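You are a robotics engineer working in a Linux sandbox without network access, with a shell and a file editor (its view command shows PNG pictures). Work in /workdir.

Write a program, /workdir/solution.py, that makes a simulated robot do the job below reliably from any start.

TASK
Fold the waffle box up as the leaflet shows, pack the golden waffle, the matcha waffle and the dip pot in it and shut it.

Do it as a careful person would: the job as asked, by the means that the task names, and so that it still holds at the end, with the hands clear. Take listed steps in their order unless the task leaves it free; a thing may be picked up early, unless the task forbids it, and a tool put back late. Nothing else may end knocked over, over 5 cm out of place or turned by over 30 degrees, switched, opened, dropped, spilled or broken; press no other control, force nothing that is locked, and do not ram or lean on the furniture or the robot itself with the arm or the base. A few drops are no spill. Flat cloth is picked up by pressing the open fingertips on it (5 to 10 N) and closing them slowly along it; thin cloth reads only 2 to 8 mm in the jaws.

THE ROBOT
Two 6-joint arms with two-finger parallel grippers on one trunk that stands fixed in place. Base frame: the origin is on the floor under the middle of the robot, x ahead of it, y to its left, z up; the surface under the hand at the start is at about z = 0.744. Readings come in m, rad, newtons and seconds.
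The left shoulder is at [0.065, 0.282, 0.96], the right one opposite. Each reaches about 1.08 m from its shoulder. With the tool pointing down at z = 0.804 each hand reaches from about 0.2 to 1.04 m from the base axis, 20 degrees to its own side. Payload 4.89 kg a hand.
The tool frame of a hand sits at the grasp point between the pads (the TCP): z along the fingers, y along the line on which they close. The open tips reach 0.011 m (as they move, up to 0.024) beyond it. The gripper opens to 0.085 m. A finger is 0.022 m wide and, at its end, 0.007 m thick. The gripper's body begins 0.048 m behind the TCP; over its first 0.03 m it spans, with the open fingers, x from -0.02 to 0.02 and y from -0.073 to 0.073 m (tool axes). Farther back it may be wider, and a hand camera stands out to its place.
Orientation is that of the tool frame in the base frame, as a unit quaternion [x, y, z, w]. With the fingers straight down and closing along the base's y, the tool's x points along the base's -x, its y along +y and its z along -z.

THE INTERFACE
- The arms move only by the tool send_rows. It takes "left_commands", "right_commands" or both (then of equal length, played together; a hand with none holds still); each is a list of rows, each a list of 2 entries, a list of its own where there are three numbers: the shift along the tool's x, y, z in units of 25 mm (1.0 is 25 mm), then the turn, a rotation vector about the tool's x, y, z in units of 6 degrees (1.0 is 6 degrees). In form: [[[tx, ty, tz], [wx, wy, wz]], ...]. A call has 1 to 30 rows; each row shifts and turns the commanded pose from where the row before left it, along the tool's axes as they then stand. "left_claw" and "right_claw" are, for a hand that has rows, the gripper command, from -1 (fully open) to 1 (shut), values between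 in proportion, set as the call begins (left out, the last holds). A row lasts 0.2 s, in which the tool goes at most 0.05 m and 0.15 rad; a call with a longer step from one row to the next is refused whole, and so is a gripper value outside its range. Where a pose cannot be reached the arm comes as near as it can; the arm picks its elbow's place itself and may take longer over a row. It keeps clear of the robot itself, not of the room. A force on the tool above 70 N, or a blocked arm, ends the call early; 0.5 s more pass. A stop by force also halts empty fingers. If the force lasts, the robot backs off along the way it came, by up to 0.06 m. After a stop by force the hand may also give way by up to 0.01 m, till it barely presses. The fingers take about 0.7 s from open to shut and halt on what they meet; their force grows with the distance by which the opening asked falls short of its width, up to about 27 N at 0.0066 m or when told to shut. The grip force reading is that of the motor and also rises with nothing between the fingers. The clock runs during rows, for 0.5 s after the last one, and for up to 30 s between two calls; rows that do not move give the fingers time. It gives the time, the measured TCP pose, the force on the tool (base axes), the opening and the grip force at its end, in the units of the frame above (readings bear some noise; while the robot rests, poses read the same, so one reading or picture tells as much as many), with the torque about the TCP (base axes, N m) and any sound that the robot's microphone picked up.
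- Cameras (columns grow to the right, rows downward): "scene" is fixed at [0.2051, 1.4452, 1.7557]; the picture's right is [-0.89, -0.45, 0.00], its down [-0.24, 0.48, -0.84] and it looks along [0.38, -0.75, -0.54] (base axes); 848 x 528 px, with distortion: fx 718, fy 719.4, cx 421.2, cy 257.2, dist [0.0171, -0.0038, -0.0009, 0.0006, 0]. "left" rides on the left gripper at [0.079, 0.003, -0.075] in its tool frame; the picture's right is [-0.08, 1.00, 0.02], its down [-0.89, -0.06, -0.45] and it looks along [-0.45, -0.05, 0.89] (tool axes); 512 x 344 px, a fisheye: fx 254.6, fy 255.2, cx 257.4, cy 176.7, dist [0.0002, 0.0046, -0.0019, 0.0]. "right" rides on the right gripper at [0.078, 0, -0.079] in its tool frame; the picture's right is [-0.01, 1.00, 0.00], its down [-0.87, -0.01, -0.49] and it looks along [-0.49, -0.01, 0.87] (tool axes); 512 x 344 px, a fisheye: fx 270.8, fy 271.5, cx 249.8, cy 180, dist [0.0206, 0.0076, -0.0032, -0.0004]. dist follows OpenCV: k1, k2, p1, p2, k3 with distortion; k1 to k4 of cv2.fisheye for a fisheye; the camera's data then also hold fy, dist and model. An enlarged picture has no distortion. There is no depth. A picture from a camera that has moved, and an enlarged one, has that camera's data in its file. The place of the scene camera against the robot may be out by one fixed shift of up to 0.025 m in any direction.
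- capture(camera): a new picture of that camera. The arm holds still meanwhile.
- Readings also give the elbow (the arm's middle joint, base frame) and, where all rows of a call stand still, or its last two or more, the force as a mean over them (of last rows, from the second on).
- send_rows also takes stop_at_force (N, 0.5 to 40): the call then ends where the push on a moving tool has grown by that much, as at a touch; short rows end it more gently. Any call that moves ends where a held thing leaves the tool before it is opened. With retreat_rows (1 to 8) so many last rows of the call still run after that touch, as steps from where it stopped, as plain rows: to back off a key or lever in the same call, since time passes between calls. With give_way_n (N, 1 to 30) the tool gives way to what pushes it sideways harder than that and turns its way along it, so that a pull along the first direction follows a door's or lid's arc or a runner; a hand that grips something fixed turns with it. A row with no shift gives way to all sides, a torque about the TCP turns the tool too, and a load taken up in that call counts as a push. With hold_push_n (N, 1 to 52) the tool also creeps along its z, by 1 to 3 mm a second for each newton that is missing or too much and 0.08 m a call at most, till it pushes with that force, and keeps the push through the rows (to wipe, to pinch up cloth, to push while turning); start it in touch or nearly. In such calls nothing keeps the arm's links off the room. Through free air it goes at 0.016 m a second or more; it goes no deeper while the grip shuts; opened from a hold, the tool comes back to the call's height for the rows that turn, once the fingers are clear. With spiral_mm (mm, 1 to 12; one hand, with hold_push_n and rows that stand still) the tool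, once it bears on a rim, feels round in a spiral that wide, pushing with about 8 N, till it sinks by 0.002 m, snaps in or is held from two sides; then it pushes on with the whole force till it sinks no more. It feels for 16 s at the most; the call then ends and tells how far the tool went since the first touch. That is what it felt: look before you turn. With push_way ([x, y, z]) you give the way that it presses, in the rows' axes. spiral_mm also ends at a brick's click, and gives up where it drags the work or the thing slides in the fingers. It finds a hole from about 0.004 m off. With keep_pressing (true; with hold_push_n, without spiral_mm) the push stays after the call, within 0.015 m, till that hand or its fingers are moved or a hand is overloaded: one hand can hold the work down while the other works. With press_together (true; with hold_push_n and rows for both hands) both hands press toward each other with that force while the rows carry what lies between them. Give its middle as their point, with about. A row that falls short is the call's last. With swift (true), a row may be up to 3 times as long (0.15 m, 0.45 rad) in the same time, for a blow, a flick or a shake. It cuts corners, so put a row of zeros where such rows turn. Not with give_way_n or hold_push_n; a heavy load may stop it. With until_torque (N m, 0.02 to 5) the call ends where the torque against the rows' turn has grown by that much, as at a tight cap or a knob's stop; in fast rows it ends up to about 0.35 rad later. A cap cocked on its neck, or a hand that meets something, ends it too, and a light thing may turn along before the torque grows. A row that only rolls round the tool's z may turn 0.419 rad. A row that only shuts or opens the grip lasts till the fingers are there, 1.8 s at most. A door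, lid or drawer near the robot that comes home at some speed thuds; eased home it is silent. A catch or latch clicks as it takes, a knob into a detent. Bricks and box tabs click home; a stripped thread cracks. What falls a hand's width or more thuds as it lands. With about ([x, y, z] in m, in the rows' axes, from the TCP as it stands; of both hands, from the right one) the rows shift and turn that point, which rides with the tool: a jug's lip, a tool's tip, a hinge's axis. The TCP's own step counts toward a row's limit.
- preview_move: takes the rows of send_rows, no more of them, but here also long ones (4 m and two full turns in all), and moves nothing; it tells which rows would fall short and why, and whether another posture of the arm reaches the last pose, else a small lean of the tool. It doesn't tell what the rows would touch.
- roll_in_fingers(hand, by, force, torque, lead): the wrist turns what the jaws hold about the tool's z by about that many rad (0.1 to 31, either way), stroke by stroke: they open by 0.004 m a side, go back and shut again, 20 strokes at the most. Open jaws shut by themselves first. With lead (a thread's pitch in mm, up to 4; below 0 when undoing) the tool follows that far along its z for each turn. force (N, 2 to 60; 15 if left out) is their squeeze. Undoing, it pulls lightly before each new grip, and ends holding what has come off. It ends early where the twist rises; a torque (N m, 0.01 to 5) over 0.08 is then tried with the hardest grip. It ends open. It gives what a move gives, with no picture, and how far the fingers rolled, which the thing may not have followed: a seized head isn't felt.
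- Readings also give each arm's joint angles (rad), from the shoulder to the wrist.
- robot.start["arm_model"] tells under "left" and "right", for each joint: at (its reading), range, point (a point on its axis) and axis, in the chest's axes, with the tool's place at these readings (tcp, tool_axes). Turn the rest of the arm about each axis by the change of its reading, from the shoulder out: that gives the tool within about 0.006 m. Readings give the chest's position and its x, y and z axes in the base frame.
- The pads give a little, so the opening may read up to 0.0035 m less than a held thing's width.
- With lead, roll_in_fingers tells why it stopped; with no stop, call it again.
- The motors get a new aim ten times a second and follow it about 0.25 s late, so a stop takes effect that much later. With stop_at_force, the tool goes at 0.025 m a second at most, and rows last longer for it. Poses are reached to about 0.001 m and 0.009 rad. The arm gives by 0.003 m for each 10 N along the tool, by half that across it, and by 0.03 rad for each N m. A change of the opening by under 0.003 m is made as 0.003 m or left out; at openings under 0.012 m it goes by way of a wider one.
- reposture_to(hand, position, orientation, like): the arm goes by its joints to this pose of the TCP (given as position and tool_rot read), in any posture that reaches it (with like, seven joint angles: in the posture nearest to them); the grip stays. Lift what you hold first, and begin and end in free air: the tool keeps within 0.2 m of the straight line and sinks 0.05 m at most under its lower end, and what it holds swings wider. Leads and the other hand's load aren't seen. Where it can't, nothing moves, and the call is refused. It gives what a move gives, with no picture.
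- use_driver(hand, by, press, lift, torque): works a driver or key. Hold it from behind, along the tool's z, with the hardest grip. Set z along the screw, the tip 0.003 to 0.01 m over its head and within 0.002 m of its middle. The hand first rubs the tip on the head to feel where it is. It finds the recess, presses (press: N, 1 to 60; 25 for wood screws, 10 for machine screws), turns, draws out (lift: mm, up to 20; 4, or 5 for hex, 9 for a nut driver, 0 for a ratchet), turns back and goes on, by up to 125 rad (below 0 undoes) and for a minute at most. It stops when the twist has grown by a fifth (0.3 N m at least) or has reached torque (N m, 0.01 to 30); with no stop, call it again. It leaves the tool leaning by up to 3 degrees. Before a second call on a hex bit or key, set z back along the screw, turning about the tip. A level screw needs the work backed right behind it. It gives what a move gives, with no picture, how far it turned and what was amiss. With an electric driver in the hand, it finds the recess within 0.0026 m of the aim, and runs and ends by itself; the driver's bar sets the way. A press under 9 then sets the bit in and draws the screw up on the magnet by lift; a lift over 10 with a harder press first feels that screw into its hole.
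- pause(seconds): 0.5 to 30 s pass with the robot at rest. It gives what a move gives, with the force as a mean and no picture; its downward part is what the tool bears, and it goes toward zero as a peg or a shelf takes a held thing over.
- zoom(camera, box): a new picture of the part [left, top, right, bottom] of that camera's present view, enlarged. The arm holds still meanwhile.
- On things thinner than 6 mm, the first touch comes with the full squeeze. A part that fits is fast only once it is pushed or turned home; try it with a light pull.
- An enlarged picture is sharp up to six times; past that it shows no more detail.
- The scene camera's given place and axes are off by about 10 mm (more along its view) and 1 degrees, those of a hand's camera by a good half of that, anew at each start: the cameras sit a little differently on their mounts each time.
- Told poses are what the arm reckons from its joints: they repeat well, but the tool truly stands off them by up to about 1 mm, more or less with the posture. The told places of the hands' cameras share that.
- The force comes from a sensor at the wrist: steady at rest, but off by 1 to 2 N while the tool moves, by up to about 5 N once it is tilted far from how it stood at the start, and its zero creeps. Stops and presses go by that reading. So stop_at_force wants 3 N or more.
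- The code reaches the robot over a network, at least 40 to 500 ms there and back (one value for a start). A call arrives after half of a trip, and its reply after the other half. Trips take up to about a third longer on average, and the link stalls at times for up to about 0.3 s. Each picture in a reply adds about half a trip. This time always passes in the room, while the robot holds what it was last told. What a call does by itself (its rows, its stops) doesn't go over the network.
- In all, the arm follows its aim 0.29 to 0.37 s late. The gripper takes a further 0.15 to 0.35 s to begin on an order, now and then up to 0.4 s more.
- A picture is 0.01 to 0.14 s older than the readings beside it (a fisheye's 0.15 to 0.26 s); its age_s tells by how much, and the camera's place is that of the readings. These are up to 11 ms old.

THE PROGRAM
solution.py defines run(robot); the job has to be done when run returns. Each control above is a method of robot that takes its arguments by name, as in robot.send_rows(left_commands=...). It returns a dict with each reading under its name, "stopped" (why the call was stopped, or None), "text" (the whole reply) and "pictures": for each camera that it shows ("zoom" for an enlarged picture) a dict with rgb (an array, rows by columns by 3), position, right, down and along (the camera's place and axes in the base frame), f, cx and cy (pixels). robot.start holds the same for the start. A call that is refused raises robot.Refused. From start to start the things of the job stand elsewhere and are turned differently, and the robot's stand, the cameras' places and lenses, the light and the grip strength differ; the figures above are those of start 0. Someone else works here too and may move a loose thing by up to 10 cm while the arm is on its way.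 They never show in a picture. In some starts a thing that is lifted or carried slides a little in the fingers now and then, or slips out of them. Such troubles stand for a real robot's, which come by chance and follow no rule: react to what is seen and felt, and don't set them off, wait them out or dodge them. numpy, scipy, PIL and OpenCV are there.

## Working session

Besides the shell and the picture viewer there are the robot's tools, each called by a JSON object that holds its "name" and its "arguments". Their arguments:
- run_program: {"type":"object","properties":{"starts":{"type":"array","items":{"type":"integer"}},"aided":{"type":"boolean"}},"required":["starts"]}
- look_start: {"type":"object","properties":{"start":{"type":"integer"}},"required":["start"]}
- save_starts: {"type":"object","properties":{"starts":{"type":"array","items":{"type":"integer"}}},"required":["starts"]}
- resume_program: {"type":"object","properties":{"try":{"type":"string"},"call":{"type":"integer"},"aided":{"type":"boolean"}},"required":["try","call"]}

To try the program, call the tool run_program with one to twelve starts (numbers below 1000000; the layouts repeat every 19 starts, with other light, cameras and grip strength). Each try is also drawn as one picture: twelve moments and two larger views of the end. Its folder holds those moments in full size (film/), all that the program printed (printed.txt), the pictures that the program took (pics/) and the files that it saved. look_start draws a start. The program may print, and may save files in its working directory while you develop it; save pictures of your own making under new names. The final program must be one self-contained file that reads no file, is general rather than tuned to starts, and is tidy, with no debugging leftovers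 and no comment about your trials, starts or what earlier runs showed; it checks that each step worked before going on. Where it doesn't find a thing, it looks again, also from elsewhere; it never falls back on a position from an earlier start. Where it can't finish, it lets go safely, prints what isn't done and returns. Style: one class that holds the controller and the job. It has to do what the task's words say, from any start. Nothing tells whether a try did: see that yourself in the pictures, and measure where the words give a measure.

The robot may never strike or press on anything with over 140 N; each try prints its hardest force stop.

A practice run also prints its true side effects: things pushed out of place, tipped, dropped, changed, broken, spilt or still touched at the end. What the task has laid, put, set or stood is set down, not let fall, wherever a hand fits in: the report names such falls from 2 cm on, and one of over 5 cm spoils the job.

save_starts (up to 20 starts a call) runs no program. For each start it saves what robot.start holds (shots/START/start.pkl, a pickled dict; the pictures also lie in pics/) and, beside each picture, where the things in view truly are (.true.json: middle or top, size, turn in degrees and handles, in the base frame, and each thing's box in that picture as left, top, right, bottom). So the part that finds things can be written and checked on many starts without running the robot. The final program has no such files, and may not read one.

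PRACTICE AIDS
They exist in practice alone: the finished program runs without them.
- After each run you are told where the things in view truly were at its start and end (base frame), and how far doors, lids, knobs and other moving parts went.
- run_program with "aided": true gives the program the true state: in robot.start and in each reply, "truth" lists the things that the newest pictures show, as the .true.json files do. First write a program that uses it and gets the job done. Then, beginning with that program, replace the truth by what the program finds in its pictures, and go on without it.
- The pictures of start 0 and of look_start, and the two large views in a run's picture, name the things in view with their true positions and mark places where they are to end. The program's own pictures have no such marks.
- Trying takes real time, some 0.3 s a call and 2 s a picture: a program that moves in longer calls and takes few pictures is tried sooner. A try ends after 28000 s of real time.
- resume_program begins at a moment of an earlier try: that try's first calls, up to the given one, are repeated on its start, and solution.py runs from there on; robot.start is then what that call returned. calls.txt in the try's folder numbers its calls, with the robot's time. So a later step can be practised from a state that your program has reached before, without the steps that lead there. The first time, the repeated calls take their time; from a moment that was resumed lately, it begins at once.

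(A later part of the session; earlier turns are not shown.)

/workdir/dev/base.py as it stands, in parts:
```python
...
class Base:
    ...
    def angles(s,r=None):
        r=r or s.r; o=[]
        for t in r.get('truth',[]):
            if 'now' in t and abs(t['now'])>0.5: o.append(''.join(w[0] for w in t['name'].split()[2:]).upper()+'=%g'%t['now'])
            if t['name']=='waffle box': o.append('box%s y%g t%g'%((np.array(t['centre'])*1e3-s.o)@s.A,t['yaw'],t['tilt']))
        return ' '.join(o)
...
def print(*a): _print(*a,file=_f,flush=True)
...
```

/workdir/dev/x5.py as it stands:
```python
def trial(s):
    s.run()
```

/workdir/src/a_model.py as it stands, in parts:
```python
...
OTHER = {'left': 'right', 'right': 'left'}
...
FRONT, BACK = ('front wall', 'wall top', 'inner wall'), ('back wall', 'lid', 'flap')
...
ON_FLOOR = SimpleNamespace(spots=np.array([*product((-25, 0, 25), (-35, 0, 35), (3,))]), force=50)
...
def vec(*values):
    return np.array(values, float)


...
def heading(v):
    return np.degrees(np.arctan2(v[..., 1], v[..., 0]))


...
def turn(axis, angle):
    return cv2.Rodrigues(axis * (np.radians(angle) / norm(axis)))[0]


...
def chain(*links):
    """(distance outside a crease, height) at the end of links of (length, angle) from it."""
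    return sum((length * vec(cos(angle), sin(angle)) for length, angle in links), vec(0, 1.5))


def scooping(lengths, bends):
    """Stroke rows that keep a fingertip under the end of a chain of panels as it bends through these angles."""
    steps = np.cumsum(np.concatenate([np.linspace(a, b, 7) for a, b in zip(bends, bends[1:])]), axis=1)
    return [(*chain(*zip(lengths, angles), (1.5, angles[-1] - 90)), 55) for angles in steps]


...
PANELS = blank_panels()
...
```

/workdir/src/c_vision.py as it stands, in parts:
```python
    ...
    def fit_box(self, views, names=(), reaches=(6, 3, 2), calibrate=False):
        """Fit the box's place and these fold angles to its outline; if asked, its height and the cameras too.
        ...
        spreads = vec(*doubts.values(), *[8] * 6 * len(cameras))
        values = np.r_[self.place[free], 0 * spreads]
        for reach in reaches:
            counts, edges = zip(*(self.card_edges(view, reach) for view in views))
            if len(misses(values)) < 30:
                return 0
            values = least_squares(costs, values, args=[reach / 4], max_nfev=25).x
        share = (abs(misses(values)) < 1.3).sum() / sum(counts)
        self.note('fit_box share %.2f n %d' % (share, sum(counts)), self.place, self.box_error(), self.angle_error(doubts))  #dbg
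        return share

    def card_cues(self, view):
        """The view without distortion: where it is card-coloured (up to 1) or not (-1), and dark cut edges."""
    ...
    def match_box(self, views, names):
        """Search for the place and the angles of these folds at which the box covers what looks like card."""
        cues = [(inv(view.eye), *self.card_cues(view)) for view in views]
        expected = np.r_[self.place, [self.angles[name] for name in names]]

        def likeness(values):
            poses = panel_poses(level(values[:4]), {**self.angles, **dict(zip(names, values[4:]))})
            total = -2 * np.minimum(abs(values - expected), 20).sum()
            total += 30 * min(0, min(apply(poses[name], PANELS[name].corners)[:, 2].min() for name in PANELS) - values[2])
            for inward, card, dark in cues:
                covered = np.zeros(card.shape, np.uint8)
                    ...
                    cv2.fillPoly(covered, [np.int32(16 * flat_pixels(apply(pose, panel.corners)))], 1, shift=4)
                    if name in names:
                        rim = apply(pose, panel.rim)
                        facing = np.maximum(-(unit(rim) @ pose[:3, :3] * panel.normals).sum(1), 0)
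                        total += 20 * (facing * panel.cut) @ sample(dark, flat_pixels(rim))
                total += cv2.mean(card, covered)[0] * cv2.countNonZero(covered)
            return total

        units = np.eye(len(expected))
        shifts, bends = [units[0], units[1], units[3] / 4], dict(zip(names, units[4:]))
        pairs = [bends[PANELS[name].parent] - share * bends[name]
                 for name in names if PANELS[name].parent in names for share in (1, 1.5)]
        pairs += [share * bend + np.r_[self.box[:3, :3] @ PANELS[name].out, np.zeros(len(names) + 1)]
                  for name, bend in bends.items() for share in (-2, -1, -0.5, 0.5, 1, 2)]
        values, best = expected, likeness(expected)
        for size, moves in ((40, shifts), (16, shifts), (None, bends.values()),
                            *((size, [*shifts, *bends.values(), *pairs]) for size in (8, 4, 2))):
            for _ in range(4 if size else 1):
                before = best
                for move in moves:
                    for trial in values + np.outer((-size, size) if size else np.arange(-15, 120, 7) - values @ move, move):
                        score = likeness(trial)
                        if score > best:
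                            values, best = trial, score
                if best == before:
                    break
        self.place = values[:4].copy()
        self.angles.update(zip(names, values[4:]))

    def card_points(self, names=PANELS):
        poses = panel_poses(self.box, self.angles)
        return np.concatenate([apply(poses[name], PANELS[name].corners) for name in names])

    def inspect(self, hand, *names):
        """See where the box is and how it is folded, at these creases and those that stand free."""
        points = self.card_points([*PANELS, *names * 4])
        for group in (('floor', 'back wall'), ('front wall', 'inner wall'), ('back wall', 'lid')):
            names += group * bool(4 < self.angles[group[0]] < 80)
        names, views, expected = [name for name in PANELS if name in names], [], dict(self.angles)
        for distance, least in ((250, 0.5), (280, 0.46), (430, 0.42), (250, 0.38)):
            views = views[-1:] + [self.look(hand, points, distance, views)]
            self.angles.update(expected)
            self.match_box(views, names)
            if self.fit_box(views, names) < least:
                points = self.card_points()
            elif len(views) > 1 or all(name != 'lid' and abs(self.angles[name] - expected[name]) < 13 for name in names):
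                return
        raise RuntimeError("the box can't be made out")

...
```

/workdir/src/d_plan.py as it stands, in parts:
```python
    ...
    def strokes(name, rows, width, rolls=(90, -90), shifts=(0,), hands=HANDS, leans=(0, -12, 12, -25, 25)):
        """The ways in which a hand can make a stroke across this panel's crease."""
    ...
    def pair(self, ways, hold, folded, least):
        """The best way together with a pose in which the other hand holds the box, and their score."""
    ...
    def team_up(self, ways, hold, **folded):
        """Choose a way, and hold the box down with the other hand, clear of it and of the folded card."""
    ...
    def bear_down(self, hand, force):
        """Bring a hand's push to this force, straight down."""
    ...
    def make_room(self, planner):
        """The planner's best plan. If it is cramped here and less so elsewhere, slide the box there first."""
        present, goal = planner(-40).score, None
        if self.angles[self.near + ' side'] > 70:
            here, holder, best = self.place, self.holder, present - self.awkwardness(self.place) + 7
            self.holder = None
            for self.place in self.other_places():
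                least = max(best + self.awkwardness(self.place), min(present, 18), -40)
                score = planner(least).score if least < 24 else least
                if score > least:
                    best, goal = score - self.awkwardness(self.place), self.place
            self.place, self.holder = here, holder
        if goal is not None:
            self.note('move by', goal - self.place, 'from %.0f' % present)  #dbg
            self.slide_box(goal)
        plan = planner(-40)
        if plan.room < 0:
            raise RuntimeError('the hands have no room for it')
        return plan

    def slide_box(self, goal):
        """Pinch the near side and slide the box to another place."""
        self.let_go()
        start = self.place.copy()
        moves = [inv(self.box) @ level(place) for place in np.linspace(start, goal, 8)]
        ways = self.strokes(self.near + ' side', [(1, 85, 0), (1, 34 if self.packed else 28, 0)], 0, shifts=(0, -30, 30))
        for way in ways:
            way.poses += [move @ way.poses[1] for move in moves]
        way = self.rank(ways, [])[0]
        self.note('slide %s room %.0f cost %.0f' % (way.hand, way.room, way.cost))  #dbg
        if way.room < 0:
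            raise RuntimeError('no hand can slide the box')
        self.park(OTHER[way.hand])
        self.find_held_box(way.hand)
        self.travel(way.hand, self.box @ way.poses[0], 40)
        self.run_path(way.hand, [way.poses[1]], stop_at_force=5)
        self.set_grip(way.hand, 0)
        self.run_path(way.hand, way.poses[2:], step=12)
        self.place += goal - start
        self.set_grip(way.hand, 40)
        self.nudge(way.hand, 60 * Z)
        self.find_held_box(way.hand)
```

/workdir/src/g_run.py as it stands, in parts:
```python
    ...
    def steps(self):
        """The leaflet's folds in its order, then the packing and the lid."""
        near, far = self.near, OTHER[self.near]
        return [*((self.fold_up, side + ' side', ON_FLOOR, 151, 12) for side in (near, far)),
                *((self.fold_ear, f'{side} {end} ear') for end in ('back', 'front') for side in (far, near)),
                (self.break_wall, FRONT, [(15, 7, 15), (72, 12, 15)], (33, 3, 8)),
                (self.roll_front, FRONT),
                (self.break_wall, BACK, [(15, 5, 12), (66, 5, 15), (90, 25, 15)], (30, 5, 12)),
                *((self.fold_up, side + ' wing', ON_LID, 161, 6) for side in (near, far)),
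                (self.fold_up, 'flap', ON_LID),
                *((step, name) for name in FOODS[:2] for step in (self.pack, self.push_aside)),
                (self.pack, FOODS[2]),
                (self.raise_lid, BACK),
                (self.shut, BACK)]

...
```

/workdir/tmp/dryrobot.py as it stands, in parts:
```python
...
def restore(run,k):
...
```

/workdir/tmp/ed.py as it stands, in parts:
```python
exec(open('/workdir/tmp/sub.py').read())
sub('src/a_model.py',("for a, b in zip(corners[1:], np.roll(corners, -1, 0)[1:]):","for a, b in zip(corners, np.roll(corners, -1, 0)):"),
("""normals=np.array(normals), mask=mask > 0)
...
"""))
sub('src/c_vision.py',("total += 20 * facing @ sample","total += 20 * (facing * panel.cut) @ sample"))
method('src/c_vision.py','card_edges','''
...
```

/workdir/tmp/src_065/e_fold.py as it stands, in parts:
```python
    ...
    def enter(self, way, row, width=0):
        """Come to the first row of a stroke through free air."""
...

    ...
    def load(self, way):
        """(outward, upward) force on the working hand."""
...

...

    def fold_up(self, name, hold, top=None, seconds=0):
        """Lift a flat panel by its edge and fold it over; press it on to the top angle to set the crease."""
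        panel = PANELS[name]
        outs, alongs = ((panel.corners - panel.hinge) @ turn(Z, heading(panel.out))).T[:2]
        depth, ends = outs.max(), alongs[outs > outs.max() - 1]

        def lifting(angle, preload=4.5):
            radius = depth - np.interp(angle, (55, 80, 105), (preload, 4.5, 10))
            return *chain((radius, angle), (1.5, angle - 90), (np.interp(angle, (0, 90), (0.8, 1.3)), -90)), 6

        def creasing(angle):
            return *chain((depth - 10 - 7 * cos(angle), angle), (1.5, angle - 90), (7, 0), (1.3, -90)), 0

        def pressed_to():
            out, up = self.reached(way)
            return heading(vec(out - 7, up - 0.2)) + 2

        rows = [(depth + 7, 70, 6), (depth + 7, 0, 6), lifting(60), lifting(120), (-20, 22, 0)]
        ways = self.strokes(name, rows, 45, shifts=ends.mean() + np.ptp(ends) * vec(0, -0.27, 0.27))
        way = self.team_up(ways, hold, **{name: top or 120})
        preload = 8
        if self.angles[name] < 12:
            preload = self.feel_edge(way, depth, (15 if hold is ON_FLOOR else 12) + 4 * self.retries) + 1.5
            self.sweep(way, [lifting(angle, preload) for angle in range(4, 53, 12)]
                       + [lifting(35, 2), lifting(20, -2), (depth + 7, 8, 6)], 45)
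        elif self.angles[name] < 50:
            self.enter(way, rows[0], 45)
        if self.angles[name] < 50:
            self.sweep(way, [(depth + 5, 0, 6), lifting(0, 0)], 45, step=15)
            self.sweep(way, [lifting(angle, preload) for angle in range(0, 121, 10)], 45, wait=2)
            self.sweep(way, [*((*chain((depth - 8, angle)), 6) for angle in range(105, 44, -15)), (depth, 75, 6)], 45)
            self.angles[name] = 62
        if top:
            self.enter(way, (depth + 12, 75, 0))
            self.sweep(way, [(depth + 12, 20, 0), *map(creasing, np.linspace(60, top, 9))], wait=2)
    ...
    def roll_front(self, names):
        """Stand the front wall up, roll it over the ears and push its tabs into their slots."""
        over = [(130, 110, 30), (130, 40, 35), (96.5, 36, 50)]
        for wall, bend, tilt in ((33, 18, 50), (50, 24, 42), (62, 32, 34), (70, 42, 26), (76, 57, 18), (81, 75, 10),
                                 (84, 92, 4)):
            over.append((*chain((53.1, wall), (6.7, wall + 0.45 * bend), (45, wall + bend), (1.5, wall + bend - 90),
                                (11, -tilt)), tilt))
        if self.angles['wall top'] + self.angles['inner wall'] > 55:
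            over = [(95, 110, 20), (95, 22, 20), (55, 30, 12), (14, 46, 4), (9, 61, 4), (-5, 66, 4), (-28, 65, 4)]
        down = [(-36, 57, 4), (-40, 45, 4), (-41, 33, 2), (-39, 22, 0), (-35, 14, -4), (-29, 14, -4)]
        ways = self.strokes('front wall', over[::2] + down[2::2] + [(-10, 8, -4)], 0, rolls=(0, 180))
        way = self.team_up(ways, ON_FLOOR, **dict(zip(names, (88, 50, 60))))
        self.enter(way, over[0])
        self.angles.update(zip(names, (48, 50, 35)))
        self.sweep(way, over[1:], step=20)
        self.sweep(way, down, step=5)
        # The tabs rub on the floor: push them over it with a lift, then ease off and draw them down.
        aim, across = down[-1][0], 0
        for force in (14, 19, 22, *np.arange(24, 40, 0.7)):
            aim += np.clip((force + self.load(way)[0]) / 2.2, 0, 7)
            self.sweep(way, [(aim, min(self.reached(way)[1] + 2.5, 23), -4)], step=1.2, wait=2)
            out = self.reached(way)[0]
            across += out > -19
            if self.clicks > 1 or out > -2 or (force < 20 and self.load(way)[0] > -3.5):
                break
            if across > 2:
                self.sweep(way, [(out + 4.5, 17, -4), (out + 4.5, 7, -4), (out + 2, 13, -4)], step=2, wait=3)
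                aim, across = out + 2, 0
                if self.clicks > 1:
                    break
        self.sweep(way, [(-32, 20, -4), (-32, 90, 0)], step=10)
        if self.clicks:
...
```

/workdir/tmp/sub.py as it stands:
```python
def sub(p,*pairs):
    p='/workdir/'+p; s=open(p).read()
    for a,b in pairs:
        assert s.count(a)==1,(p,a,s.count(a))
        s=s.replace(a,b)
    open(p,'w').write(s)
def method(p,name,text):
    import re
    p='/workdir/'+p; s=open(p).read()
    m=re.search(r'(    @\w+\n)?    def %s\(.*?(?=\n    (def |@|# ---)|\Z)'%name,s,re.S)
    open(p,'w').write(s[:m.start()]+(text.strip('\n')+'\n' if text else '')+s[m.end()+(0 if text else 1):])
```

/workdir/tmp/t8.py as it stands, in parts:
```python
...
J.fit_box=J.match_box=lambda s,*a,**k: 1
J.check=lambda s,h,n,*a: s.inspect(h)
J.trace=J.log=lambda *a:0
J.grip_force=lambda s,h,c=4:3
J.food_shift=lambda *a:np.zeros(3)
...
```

```bash
cd /workdir && cat > tmp/e1.py <<'EOF'
exec(open('/workdir/tmp/sub.py').read())
sub('src/a_model.py',('''def scooping(''','''def lifting(depth, angle, preload=4.5):
    """The stroke row that keeps a pad pressed on the edge of a panel of this depth, at this angle."""
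    radius = depth - np.interp(angle, (55, 80, 105), (preload, 4.5, 10))
    return *chain((radius, angle), (1.5, angle - 90), (np.interp(angle, (0, 90), (0.8, 1.3)), -90)), 6


def scooping('''))
s=open('/workdir/src/e_fold.py').read()
a=s.index("        panel = PANELS[name]\n        outs"); b=s.index("        def creasing")
s=s[:a]+s[b:]
a=s.index("        rows = [(depth + 7, 70, 6), (depth + 7, 0, 6)"); b=s.index("        preload = 8\n")
s=s[:a]+"        way = self.team_up(self.lifts(name), hold, **{name: top or 120})\n        depth, preload = way.depth, 8\n"+s[b+len("        preload = 8\n"):]
s=s.replace("lifting(","lifting(depth, ").replace("self.enter(way, rows[0], 45)","self.enter(way, (depth + 7, 70, 6), 45)")
s=s.replace("    def fold_up(",'''    def lifts(self, name):
        """The ways to lift a flat panel by its far edge and fold it over."""
        panel = PANELS[name]
        outs, alongs = ((panel.corners - panel.hinge) @ turn(Z, heading(panel.out))).T[:2]
        depth, ends = outs.max(), alongs[outs > outs.max() - 1]
        rows = [(depth + 7, 70, 6), (depth + 7, 0, 6), lifting(depth, 60), lifting(depth, 120), (-20, 22, 0)]
        ways = self.strokes(name, rows, 45, shifts=ends.mean() + np.ptp(ends) * vec(0, -0.27, 0.27))
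        for way in ways:
            way.depth = depth
        return ways

    def fold_up(''')
open('/workdir/src/e_fold.py','w').write(s)
sub('src/g_run.py',("""        return [*((self.fold_up, side + ' side', ON_FLOOR, 151, 12) for side in (near, far)),
""","""        sides = sorted((near + ' side', far + ' side'),
                       key=lambda name: -min(15, self.pair(self.lifts(name), ON_FLOOR, {name: 151}, -40).score))
        return [*((self.fold_up, name, ON_FLOOR, 151, 12) for name in sides),
"""))
sub('src/d_plan.py',("""        if self.angles[self.near + ' side'] > 70:
""","""        handles = [name for name in (self.near + ' side', OTHER[self.near] + ' side') if self.angles[name] > 70]
        if handles:
"""),("self.slide_box(goal)","self.slide_box(handles[0], goal)"),
('''    def slide_box(self, goal):
        """Pinch the near side''','''    def slide_box(self, side, goal):
        """Pinch a standing side'''),("self.strokes(self.near + ' side', [(1, 85, 0)","self.strokes(side, [(1, 85, 0)"))
EOF
python3 tmp/e1.py && ./build.sh dev/x5.py && ./dry.sh tmp/t6.py 7 18 17 9 14 | sed -E 's/\.[0-9]*//g; s/move by/mv/g' | cut -c1-700
```

```text
7 72s sim 1091 |rs L* |ls mv [-107 47 0 -13] from 5 slide L L* |rbe L* |lbe mv [ 25 -30 0 0 ] from -1 slide L L* |rfe mv [-33 76 0 24 ] from 12 slide L L* |lfe mv [ 58 -107 0 -24 ] from -17 slide L R:25/4* |break mv [-76 92 0 0 ] from 2 slide L L* |roll_ R:25/8* |break L* |lw mv [ 145 -139 0 24 ] from -40 slide L R:24/0* |rw L:18/0* tray L |f L:20/0* tray L tray L
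18 92s sim 1129 |rs L:15/0* |ls mv [-183 24 0 -46] from -40 slide L L* |rbe L* |lbe mv [ 27 -29 0 0 ] from -40 slide L L:15/0* |rfe mv [-20 35 0 36 ] from 11 slide L L* |lfe mv [-44 13 0 -24 ] from -40 slide L R:25/10* |break L* |roll_ R:10/8* (10 25 692) |break L* |lw mv [ 118 -108 0 -12 ] from -40 slide L L:7/0* (25 7 352) |rw mv [-81 88 0 24 ] from 11 tray L slide L L:18/0* |f L:14/0* (25 22 448) tray L tray L
17 47s sim 936 |rs L:20/0* |ls mv [-115 -36 0 -21 ] from -40 slide L L* |rbe L:22/0 |lbe L* |rfe L:14/0* (25 14 141) |lfe R:25/4* |break R:18/0 |roll_ R:25/8* |break L* |lw mv [ 43 -71 0 24 ] from -14 slide L L* |rw L:18/0* tray L |f L:20/0* tray L tray L
9 60s sim 1031 |ls R* |rs L* |rbe L* |lbe L* |rfe mv [23 36 0 33 ] from 12 slide L L* |lfe mv [-20 -11 0 -24 ] from 15 slide L R:25/4* |break R:25/4* |roll_ R:25/8* |break L* |lw mv [ 59 -58 0 24 ] from -1 slide L R:24/0* |rw L:18/0* tray L |f L:20/0* tray L tray L
14 58s sim 1053 |ls R* |rs L* |rbe L* |lbe L* |rfe mv [ -14 -194 0 -22] from 15 slide L R:25/3* |lfe R* |break mv [ 0 120 0 12 ] from -40 slide L R* |roll_ mv [-18 38 0 -12 ] from 11 slide L R:22/0* |break L* |lw mv [ 13 -119 0 0 ] from 9 slide L R:24/0* |rw L* tray L |f L:20/0* tray L tray L
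```

```bash
cd /workdir && cat > tmp/e1.py <<'EOF'
exec(open('/workdir/tmp/sub.py').read())
s=open('/workdir/src/c_vision.py').read()
a=s.index("        values, best = expected, likeness(expected)"); b=s.index("        self.place = values[:4].copy()")
s=s[:a]+'''        coarse, scan = [(40, shifts), (16, shifts)], [(None, bends.values())]
        fine = [(size, [*shifts, *bends.values(), *pairs]) for size in (8, 4, 2)]
        values = max(climb(coarse + scan + fine), climb(scan + scan + fine), key=likeness)
'''+s[b:]
s=s.replace('''        units = np.eye(len(expected))
''','''        def climb(stages):
            values, best = expected, likeness(expected)
            for size, moves in stages:
                for _ in range(4 if size else 1):
                    before = best
                    for move in moves:
                        amounts = (-size, size) if size else np.arange(-15, 120, 7) - values @ move
                        for trial in values + np.outer(amounts, move):
                            score = likeness(trial)
                            if score > best:
                                values, best = trial, score
                    if best == before:
                        break
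            return values

        units = np.eye(len(expected))
''')
open('/workdir/src/c_vision.py','w').write(s)
sub('src/c_vision.py',("""        names, views, expected = [name for name in PANELS if name in names], [], dict(self.angles)
""","""        names, views = [name for name in PANELS if name in names], []
        place, expected = self.place, self.angles
"""),("""            self.angles.update(expected)
            self.match_box""","""            self.place, self.angles = place, dict(expected)
            self.match_box"""),
("""        raise RuntimeError("the box can't be made out")""","""        self.place, self.angles = place, expected
        raise RuntimeError("the box can't be made out")"""))
sub('src/e_fold.py',("""        if self.angles['wall top'] + self.angles['inner wall'] > 55:
            over = [(95, 110, 20), (95, 22, 20), (55, 30, 12), (14, 46, 4), (9, 61, 4), (-5, 66, 4), (-28, 65, 4)]
""","""        standing = self.angles['front wall'] > 78
        if standing:
            over = [(-36, 110, 4), (-36, 70, 4)]
"""),("(force < 20 and self.load(way)[0] > -3.5)","(force < 20 and self.load(way)[0] > -3.5 and not standing)"),
("""        self.enter(way, over[0])
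""","""        self.bear_down(OTHER[way.hand], 40)
        self.enter(way, over[0])
"""))
EOF
python3 tmp/e1.py && ./build.sh dev/x5.py && grep -A14 "^def restore" tmp/dryrobot.py; grep -n " view " runs/066_start97/log.txt | tail -12 | tr '\n' ';';  grep -n " view " runs/066_start102/log.txt | tail -12 | tr '\n' ';'
```

```text
def restore(run,k):
    v,state,truth=load(run,k); s=WaffleBoxJob(Dry(0)); s.__dict__.update(state); s.reply=dict(truth=truth or [],time_s=0); s.note=print; s.keep=lambda v:0; return s,v
ROOMS=pickle.load(open('/workdir/tmp/rooms.pkl','rb'))
def job(i,quiet=True):
    s=WaffleBoxJob(Dry(i)); s.keep=lambda v:0; s.note=(lambda *a:0) if quiet else print
    for h in HANDS: s.view(h)
    s.place,s.corner,s.leaflet=[np.array(a,float) for a in ROOMS[i%19]]
    t=s.truth('waffle box'); s.place=np.r_[np.array(t['centre'])*1e3-1.5*Z,t['yaw']]
    for n in FOODS:
        t=s.truth(n)
        if t: s.foods[n]=SimpleNamespace(name=n,place=vec(t['centre'][0]*1e3,t['centre'][1]*1e3,s.place[2],t['yaw']),size=np.array(t['size'])*1e3)
    return s
def sketch(s,extra=(),text='',arms=()):
    im=np.full((250,380,3),40,np.uint8)
    px=lambda P:np.int32(np.c_[(950-P[:,1])/4.5,(1300-P[:,0])/4.5]*16)
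442:2260 view 95 left;448:2272 view 96 left;450:2282 view 97 left;452:2299 view 98 left;456:2326 view 99 left;458:2334 view 100 left;460:2340 view 101 left;462:2344 view 102 left;466:2354 view 103 left;467:2364 view 104 left;469:2378 view 105 left;471:2383 view 106 left;385:2156 view 89 left;387:2163 view 90 left;399:2237 view 91 left;401:2245 view 92 left;406:2265 view 93 left;408:2276 view 94 left;413:2302 view 95 left;415:2308 view 96 left;428:2362 view 97 left;430:2373 view 98 left;438:2408 view 99 left;440:2416 view 100 left;
```

```bash
cd /workdir && cat > tmp/a3.py <<'EOF'
exec(open('/workdir/tmp/dryrobot.py').read())
for run,k0,groups in (('066_start97',93,[[93],[93,94],[96],[96,97],[99,100],[103,104]]),('066_start102',93,[[93]]),('066_start102',91,[[91],[91,92]])):
  for g in groups:
    s,_=restore(run,k0); views=[restore(run,k)[1] for k in g]; t=time.time()
    s.note=lambda *a:print(g,*a,'%.1fs'%(time.time()-t))
    s.match_box(views,BACK); s.fit_box(views,BACK)
EOF
python3 tmp/a3.py | sed 's/  */ /g'
```

```text
[93] fit_box share 0.58 n 339 [605.1 382.7 747.9 30.8] true-est [ 2.6 -1.2 0.6] yaw 0.2 t0 LW 98/97 RW 97/96 BW 35/48 L 123/41 F -7/61 1.1s
[93, 94] fit_box share 0.53 n 773 [607.3 383.4 747.9 30.8] true-est [ 0.4 -0.7 0.6] yaw 0.2 t0 LW 96/97 RW 94/96 BW 53/48 L 36/41 F 3/61 1.6s
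[96] fit_box share 0.24 n 204 [578.3 427.6 747.9 30.7] true-est [ 2.8 -53.6 0.6] yaw 0.3 t0 LW 101/97 RW 96/96 BW 70/48 L 47/41 F -42/61 1.0s
[96, 97] fit_box share 0.26 n 485 [585.4 415. 747.9 30.7] true-est [ 3.1 -39. 0.6] yaw 0.3 t0 LW 98/97 RW 97/96 BW 57/48 L 63/41 F -104/61 1.6s
[99, 100] fit_box share 0.11 n 598 [554.7 440.5 747.9 -2.6] true-est [ 55.8 -55. 0.6] yaw 33.6 t0 LW 98/97 RW 94/96 BW 66/48 L 66/41 F 34/61 1.6s
[93] fit_box share 0.70 n 257 [575.5 429.8 732. 37.4] true-est [ 2.1 -1.3 0.5] yaw -0.4 t0 F 46/47 LW 101/97 RW 85/90 BW 56/? L 47/53 0.8s
[91] fit_box share 0.88 n 252 [574.8 429.3 732. 37.5] true-est [ 3. -1.4 0.5] yaw -0.5 t0 F 46/47 LW 99/97 RW 90/90 BW 63/? L 53/56 1.0s
[91, 92] fit_box share 0.31 n 642 [575.1 429.4 732. 37.4] true-est [ 2.6 -1.3 0.5] yaw -0.4 t0 LW 99/97 RW 90/90 BW 44/? L 87/56 F 4/47 1.4s
```

```bash
cd /workdir && cat > tmp/a4.py <<'EOF'
exec(open('/workdir/tmp/dryrobot.py').read())
ims=[]
for run,k0,k in (('066_start97',93,93),('066_start97',93,94),('066_start97',93,96),('066_start102',91,92)):
    s,_=restore(run,k0); v=restore(run,k)[1]; print({n:round(s.angles[n]) for n in BACK})
    card,dark=s.card_cues(v)
    ims.append(np.hstack([cv2.resize(np.uint8(v.rgb[...,::-1]),(390,260)),cv2.resize(np.uint8(np.dstack([card*100+100,card*100+100,np.maximum(card*100+100,dark*255)])),(390,260))]))
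cv2.imwrite('m0.png',np.vstack([np.hstack(ims[:2]),np.hstack(ims[2:])]))
EOF
python3 tmp/a4.py
```

```text
{'back wall': 63, 'lid': 54, 'flap': -12}
{'back wall': 63, 'lid': 54, 'flap': -12}
{'back wall': 63, 'lid': 54, 'flap': -12}
{'back wall': 89, 'lid': 91, 'flap': 88}
```

View /workdir/tmp/m0.png

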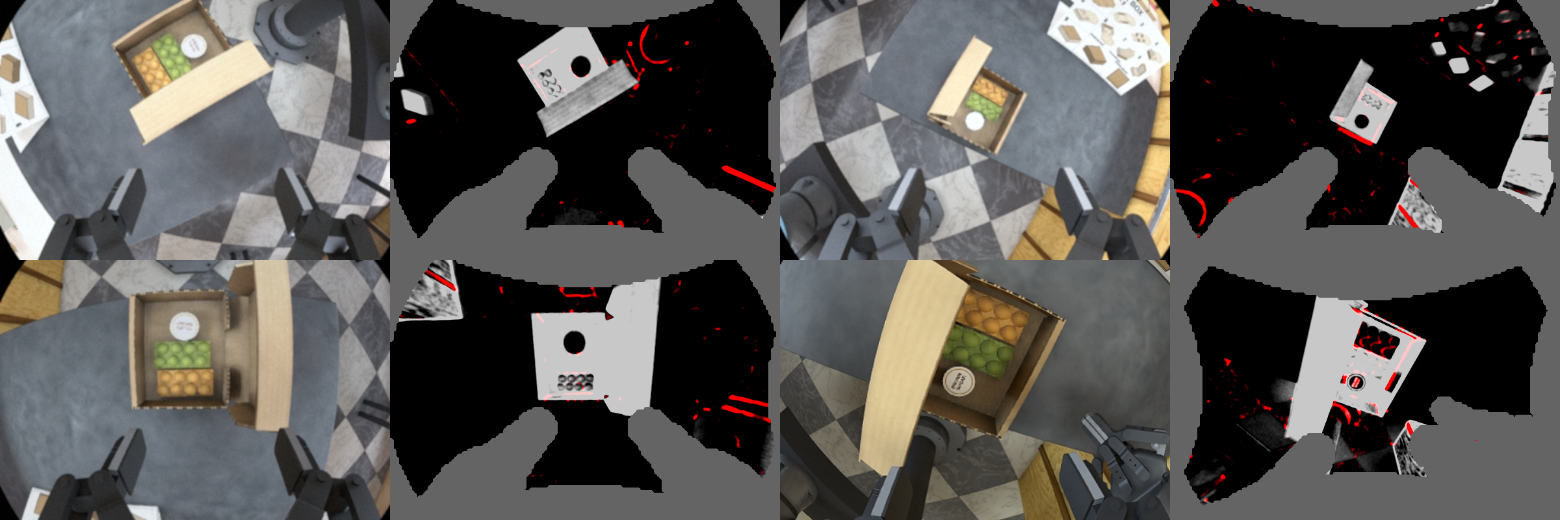

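```bash
cd /workdir && cat > tmp/e1.py <<'EOF'
exec(open('/workdir/tmp/sub.py').read())
s=open('/workdir/src/c_vision.py').read()
a=s.index("        coarse, scan = [(40"); b=s.index("    def card_points")
s=s[:a]+'''        fine = [(size, [*shifts, *bends.values(), *pairs]) for size in (8, 4, 2)]
        guesses = np.random.default_rng(0).uniform(0, 100, (100 * len(names), len(names)))
        guesses = sorted((np.r_[self.place, guess] for guess in guesses), key=likeness)[-4:]
        return (climb(expected, [(40, shifts), (16, shifts), (None, bends.values()), *fine]),
                max((climb(guess, fine) for guess in (expected, *guesses)), key=likeness))

    def find_box(self, views, names):
        """Fit the box to the views. Returns the share of its outline that lies where it should."""
        expected, best = self.angles, None
        for values in self.match_box(views, names):
            self.place, self.angles = values[:4].copy(), {**expected, **dict(zip(names, values[4:]))}
            share = self.fit_box(views, names)
            if best is None or share > best[0] + 0.08:
                self.note('WIDE') if best else 0  #dbg
                best = share, self.place, self.angles
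        share, self.place, self.angles = best
        return share

'''+s[b:]
open('/workdir/src/c_vision.py','w').write(s)
sub('src/c_vision.py',("""        def climb(stages):
            values, best = expected, likeness(expected)
""","""        def climb(values, stages):
            best = likeness(values)
"""),('''        """Search for the place and the angles of these folds at which the box covers what looks like card."""
''','''        """The place and the angles of these folds at which the box covers what looks like card.

        Returns two answers: one found from what is expected, and one from guesses at the angles.
        """
'''),("""            self.place, self.angles = place, dict(expected)
            self.match_box(views, names)
            if self.fit_box(views, names) < least:
                points = self.card_points()
""","""            self.place, self.angles = place, expected
            if self.find_box(views, names) < least:
                points = self.card_points()
"""))
sub('tmp/a3.py',("('066_start97',93,[[93],","('066_start97',92,[[92],[92,93],[93],"),("s.match_box(views,BACK); s.fit_box(views,BACK)","s.find_box(views,BACK)"))
for f in 't6','t8': open('/workdir/tmp/%s.py'%f,'a').write(''); sub('tmp/%s.py'%f,("J.check=","J.find_box=lambda s,*a: 1\nJ.check="))
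EOF
python3 tmp/e1.py && ./build.sh dev/x5.py && python3 tmp/a3.py | sed -E 's/  */ /g; s/fit_box share//; s/n [0-9]+ \[[^]]*\] true-est//; s/[LR]W [0-9]+\/[0-9?]+ //g'
```

```text
[92]  0.60  [ 3.2 -0.2 0.6] yaw 0.1 t0 F 59/61 BW 57/? L 33/41 2.3s
[92] WIDE 2.3s
[92, 93]  0.46  [ 3.1 -0.3 0.6] yaw 0.1 t0 BW 33/? L 75/41 F -39/61 3.5s
[92, 93]  0.52  [ 3.1 -0.2 0.6] yaw 0.2 t0 F 65/61 BW 43/? L 48/41 3.8s
[93]  0.51  [ 2.7 -46.5 0.6] yaw 0.2 t0 F 46/61 BW 113/? L 54/41 2.1s
[93]  0.82  [ 2.9 -1.2 0.6] yaw 0.2 t0 F 72/61 BW 35/? L 58/41 2.2s
[93] WIDE 2.2s
[93, 94]  0.55  [ 0.6 -46.6 0.6] yaw 0.3 t0 F 38/61 BW 116/? L 56/41 3.0s
[93, 94]  0.63  [ 0.3 -0.7 0.6] yaw 0.3 t0 F 63/61 BW 52/? L 36/41 3.2s
[96]  0.67  [ 2.7 -0.5 0.6] yaw 0.2 t0 F 73/61 BW 52/? L 38/41 2.6s
[96] WIDE 2.6s
[96, 97]  0.11  [ 63.3 -79.7 0.6] yaw 45.0 t0 BW 113/? L 20/41 F 18/61 3.9s
[96, 97]  0.64  [ 2.5 -0.6 0.6] yaw 0.3 t0 F 54/61 BW 48/? L 42/41 4.1s
[96, 97] WIDE 4.1s
[99, 100]  0.53  [ 3.5 -0.8 0.6] yaw 0.2 t0 BW 30/? L 78/41 F -40/61 3.5s
[99, 100]  0.49  [ 3.3 -0.8 0.6] yaw 0.2 t0 F 69/61 BW 49/? L 43/41 3.8s
[103, 104]  0.47  [ 3.1 -0.3 0.6] yaw 0.2 t0 F 67/61 BW 43/? L 50/41 3.7s
[103, 104]  0.49  [ 3.1 -0.3 0.6] yaw 0.2 t0 F 57/61 BW 43/? L 51/41 4.0s
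[93]  0.37  [ 0. -76.3 0.5] yaw -0.5 t0 F 37/47 BW 113/? L 0/53 2.1s
[93]  0.75  [ 2.1 -1.3 0.5] yaw -0.4 t0 F 46/47 BW 55/? L 49/53 2.3s
[93] WIDE 2.3s
[91]  0.88  [ 3. -1.4 0.5] yaw -0.5 t0 F 46/47 BW 63/? L 53/56 2.2s
[91]  0.87  [ 3. -1.4 0.5] yaw -0.4 t0 F 46/47 BW 63/? L 53/56 2.3s
[91, 92]  0.31  [ 2.6 -1.3 0.5] yaw -0.4 t0 BW 44/? L 87/56 F 4/47 4.0s
[91, 92]  0.56  [ 2.5 -1.3 0.5] yaw -0.4 t0 F 47/47 BW 63/? L 53/56 4.2s
[91, 92] WIDE 4.2s
```

```bash
cd /workdir && cat > tmp/e1.py <<'EOF'
exec(open('/workdir/tmp/sub.py').read())
sub('src/c_vision.py',("""        return (climb(expected, [(40, shifts), (16, shifts), (None, bends.values()), *fine]),
                max((climb(guess, fine) for guess in (expected, *guesses)), key=likeness))
""","""        answers = (climb(expected, [(40, shifts), (16, shifts), (None, bends.values()), *fine]),
                   max((climb(guess, fine) for guess in (expected, *guesses)), key=likeness))
        return sorted(answers, key=likeness, reverse=True)
"""),("Returns two answers: one found from what is expected, and one from guesses at the angles.","Returns two answers, the likelier first: one found from what is expected, one from guessed angles."))
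method('src/c_vision.py','find_box','''
    def find_box(self, views, names):
        """Fit the box to the views. Returns the share of its outline that fits, and the greatest change of an angle."""
        expected, fits = self.angles, []
        for values in self.match_box(views, names):
            self.place, self.angles = values[:4].copy(), {**expected, **dict(zip(names, values[4:]))}
            share = self.fit_box(views, names)
            change = max((abs(self.angles[name] - expected[name]) for name in names), default=0)
            fits.append((share + 0.16 * (change < 15) - 0.08 * len(fits), share, change, self.place, self.angles))
        _, share, change, self.place, self.angles = max(fits, key=lambda fit: fit[0])
        self.note('box', *['%.2f' % f[1] for f in fits], '%.2f' % share, self.box_error(), self.angle_error(names))  #dbg
        return share, change
''')
sub('src/c_vision.py',("""            if self.find_box(views, names) < least:
                points = self.card_points()
            elif len(views) > 1 or all(name != 'lid' and abs(self.angles[name] - expected[name]) < 13 for name in names):
""","""            share, change = self.find_box(views, names)
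            if share < least:
                points = self.card_points()
            elif len(views) > 1 or (change < 13 and 'lid' not in names):
"""),("self.box_error(), self.angle_error(doubts))  #dbg","self.box_error(), self.angle_error(doubts)) if calibrate else 0  #dbg"))
for f in 't6','t8': sub('tmp/%s.py'%f,("J.find_box=lambda s,*a: 1","J.find_box=lambda s,*a: (1,0)"))
EOF
python3 tmp/e1.py && ./build.sh dev/x5.py && python3 tmp/a3.py | sed -E 's/  */ /g; s/fit_box share//; s/n [0-9]+ \[[^]]*\] true-est//; s/[LR]W [0-9]+\/[0-9?]+ //g'; sed -i 's/^_f = open(.log.txt., .w.); VERBOSE = False/_f = open("log.txt", "w"); VERBOSE = True/' src/dbg.py; ./build.sh dev/x5.py; sed -i 's/J.grip_force=/J.load=lambda s,w: vec(0,0)\nJ.grip_force=/' tmp/t8.py; ./dry.sh tmp/t8.py 0 18 | cut -c1-300
```

```text
[92] box 0.60 0.00 0.60 true-est [ 3.2 -0.2 0.6] yaw 0.1 t0 BW 57/? L 33/41 F 59/61 2.4s
[92, 93] box 0.52 0.46 0.52 true-est [ 3.1 -0.2 0.6] yaw 0.2 t0 BW 43/? L 48/41 F 65/61 3.9s
[93] box 0.82 0.51 0.82 true-est [ 2.9 -1.2 0.6] yaw 0.2 t0 BW 35/? L 58/41 F 72/61 2.3s
[93, 94] box 0.63 0.55 0.63 true-est [ 0.3 -0.7 0.6] yaw 0.3 t0 BW 52/? L 36/41 F 63/61 3.3s
[96] box 0.67 0.00 0.67 true-est [ 2.7 -0.5 0.6] yaw 0.2 t0 BW 52/? L 38/41 F 73/61 2.6s
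[96, 97] box 0.64 0.11 0.64 true-est [ 2.5 -0.6 0.6] yaw 0.3 t0 BW 48/? L 42/41 F 54/61 4.3s
[99, 100] box 0.49 0.53 0.49 true-est [ 3.3 -0.8 0.6] yaw 0.2 t0 BW 49/? L 43/41 F 69/61 4.0s
[103, 104] box 0.47 0.49 0.47 true-est [ 3.1 -0.3 0.6] yaw 0.2 t0 BW 43/? L 50/41 F 67/61 4.2s
[93] box 0.75 0.37 0.75 true-est [ 2.1 -1.3 0.5] yaw -0.4 t0 BW 55/? L 49/53 F 46/47 2.4s
[91] box 0.87 0.88 0.87 true-est [ 3. -1.4 0.5] yaw -0.4 t0 BW 63/? L 53/56 F 46/47 2.4s
[91, 92] box 0.56 0.31 0.56 true-est [ 2.5 -1.3 0.5] yaw -0.4 t0 BW 63/? L 53/56 F 47/47 4.1s
0 10s sim 491 |pack R 39,43,45 lean10 h120 |push |pack R 16,18,36 lean11 h120 |push |pack R h120 |rais L* |shut L*
18 32s sim 527 |pack L 41,45,45 lean0 h120 |push |pack L -333,-333,34 turn L:5/-30 (60, 150, 55) by60 L 27,37,34 lean30 h120 |push |pack L h120 |rais L* |shut move by [-27. 29.5 0. -24. ] from -40 slide L:25/4 L*
```

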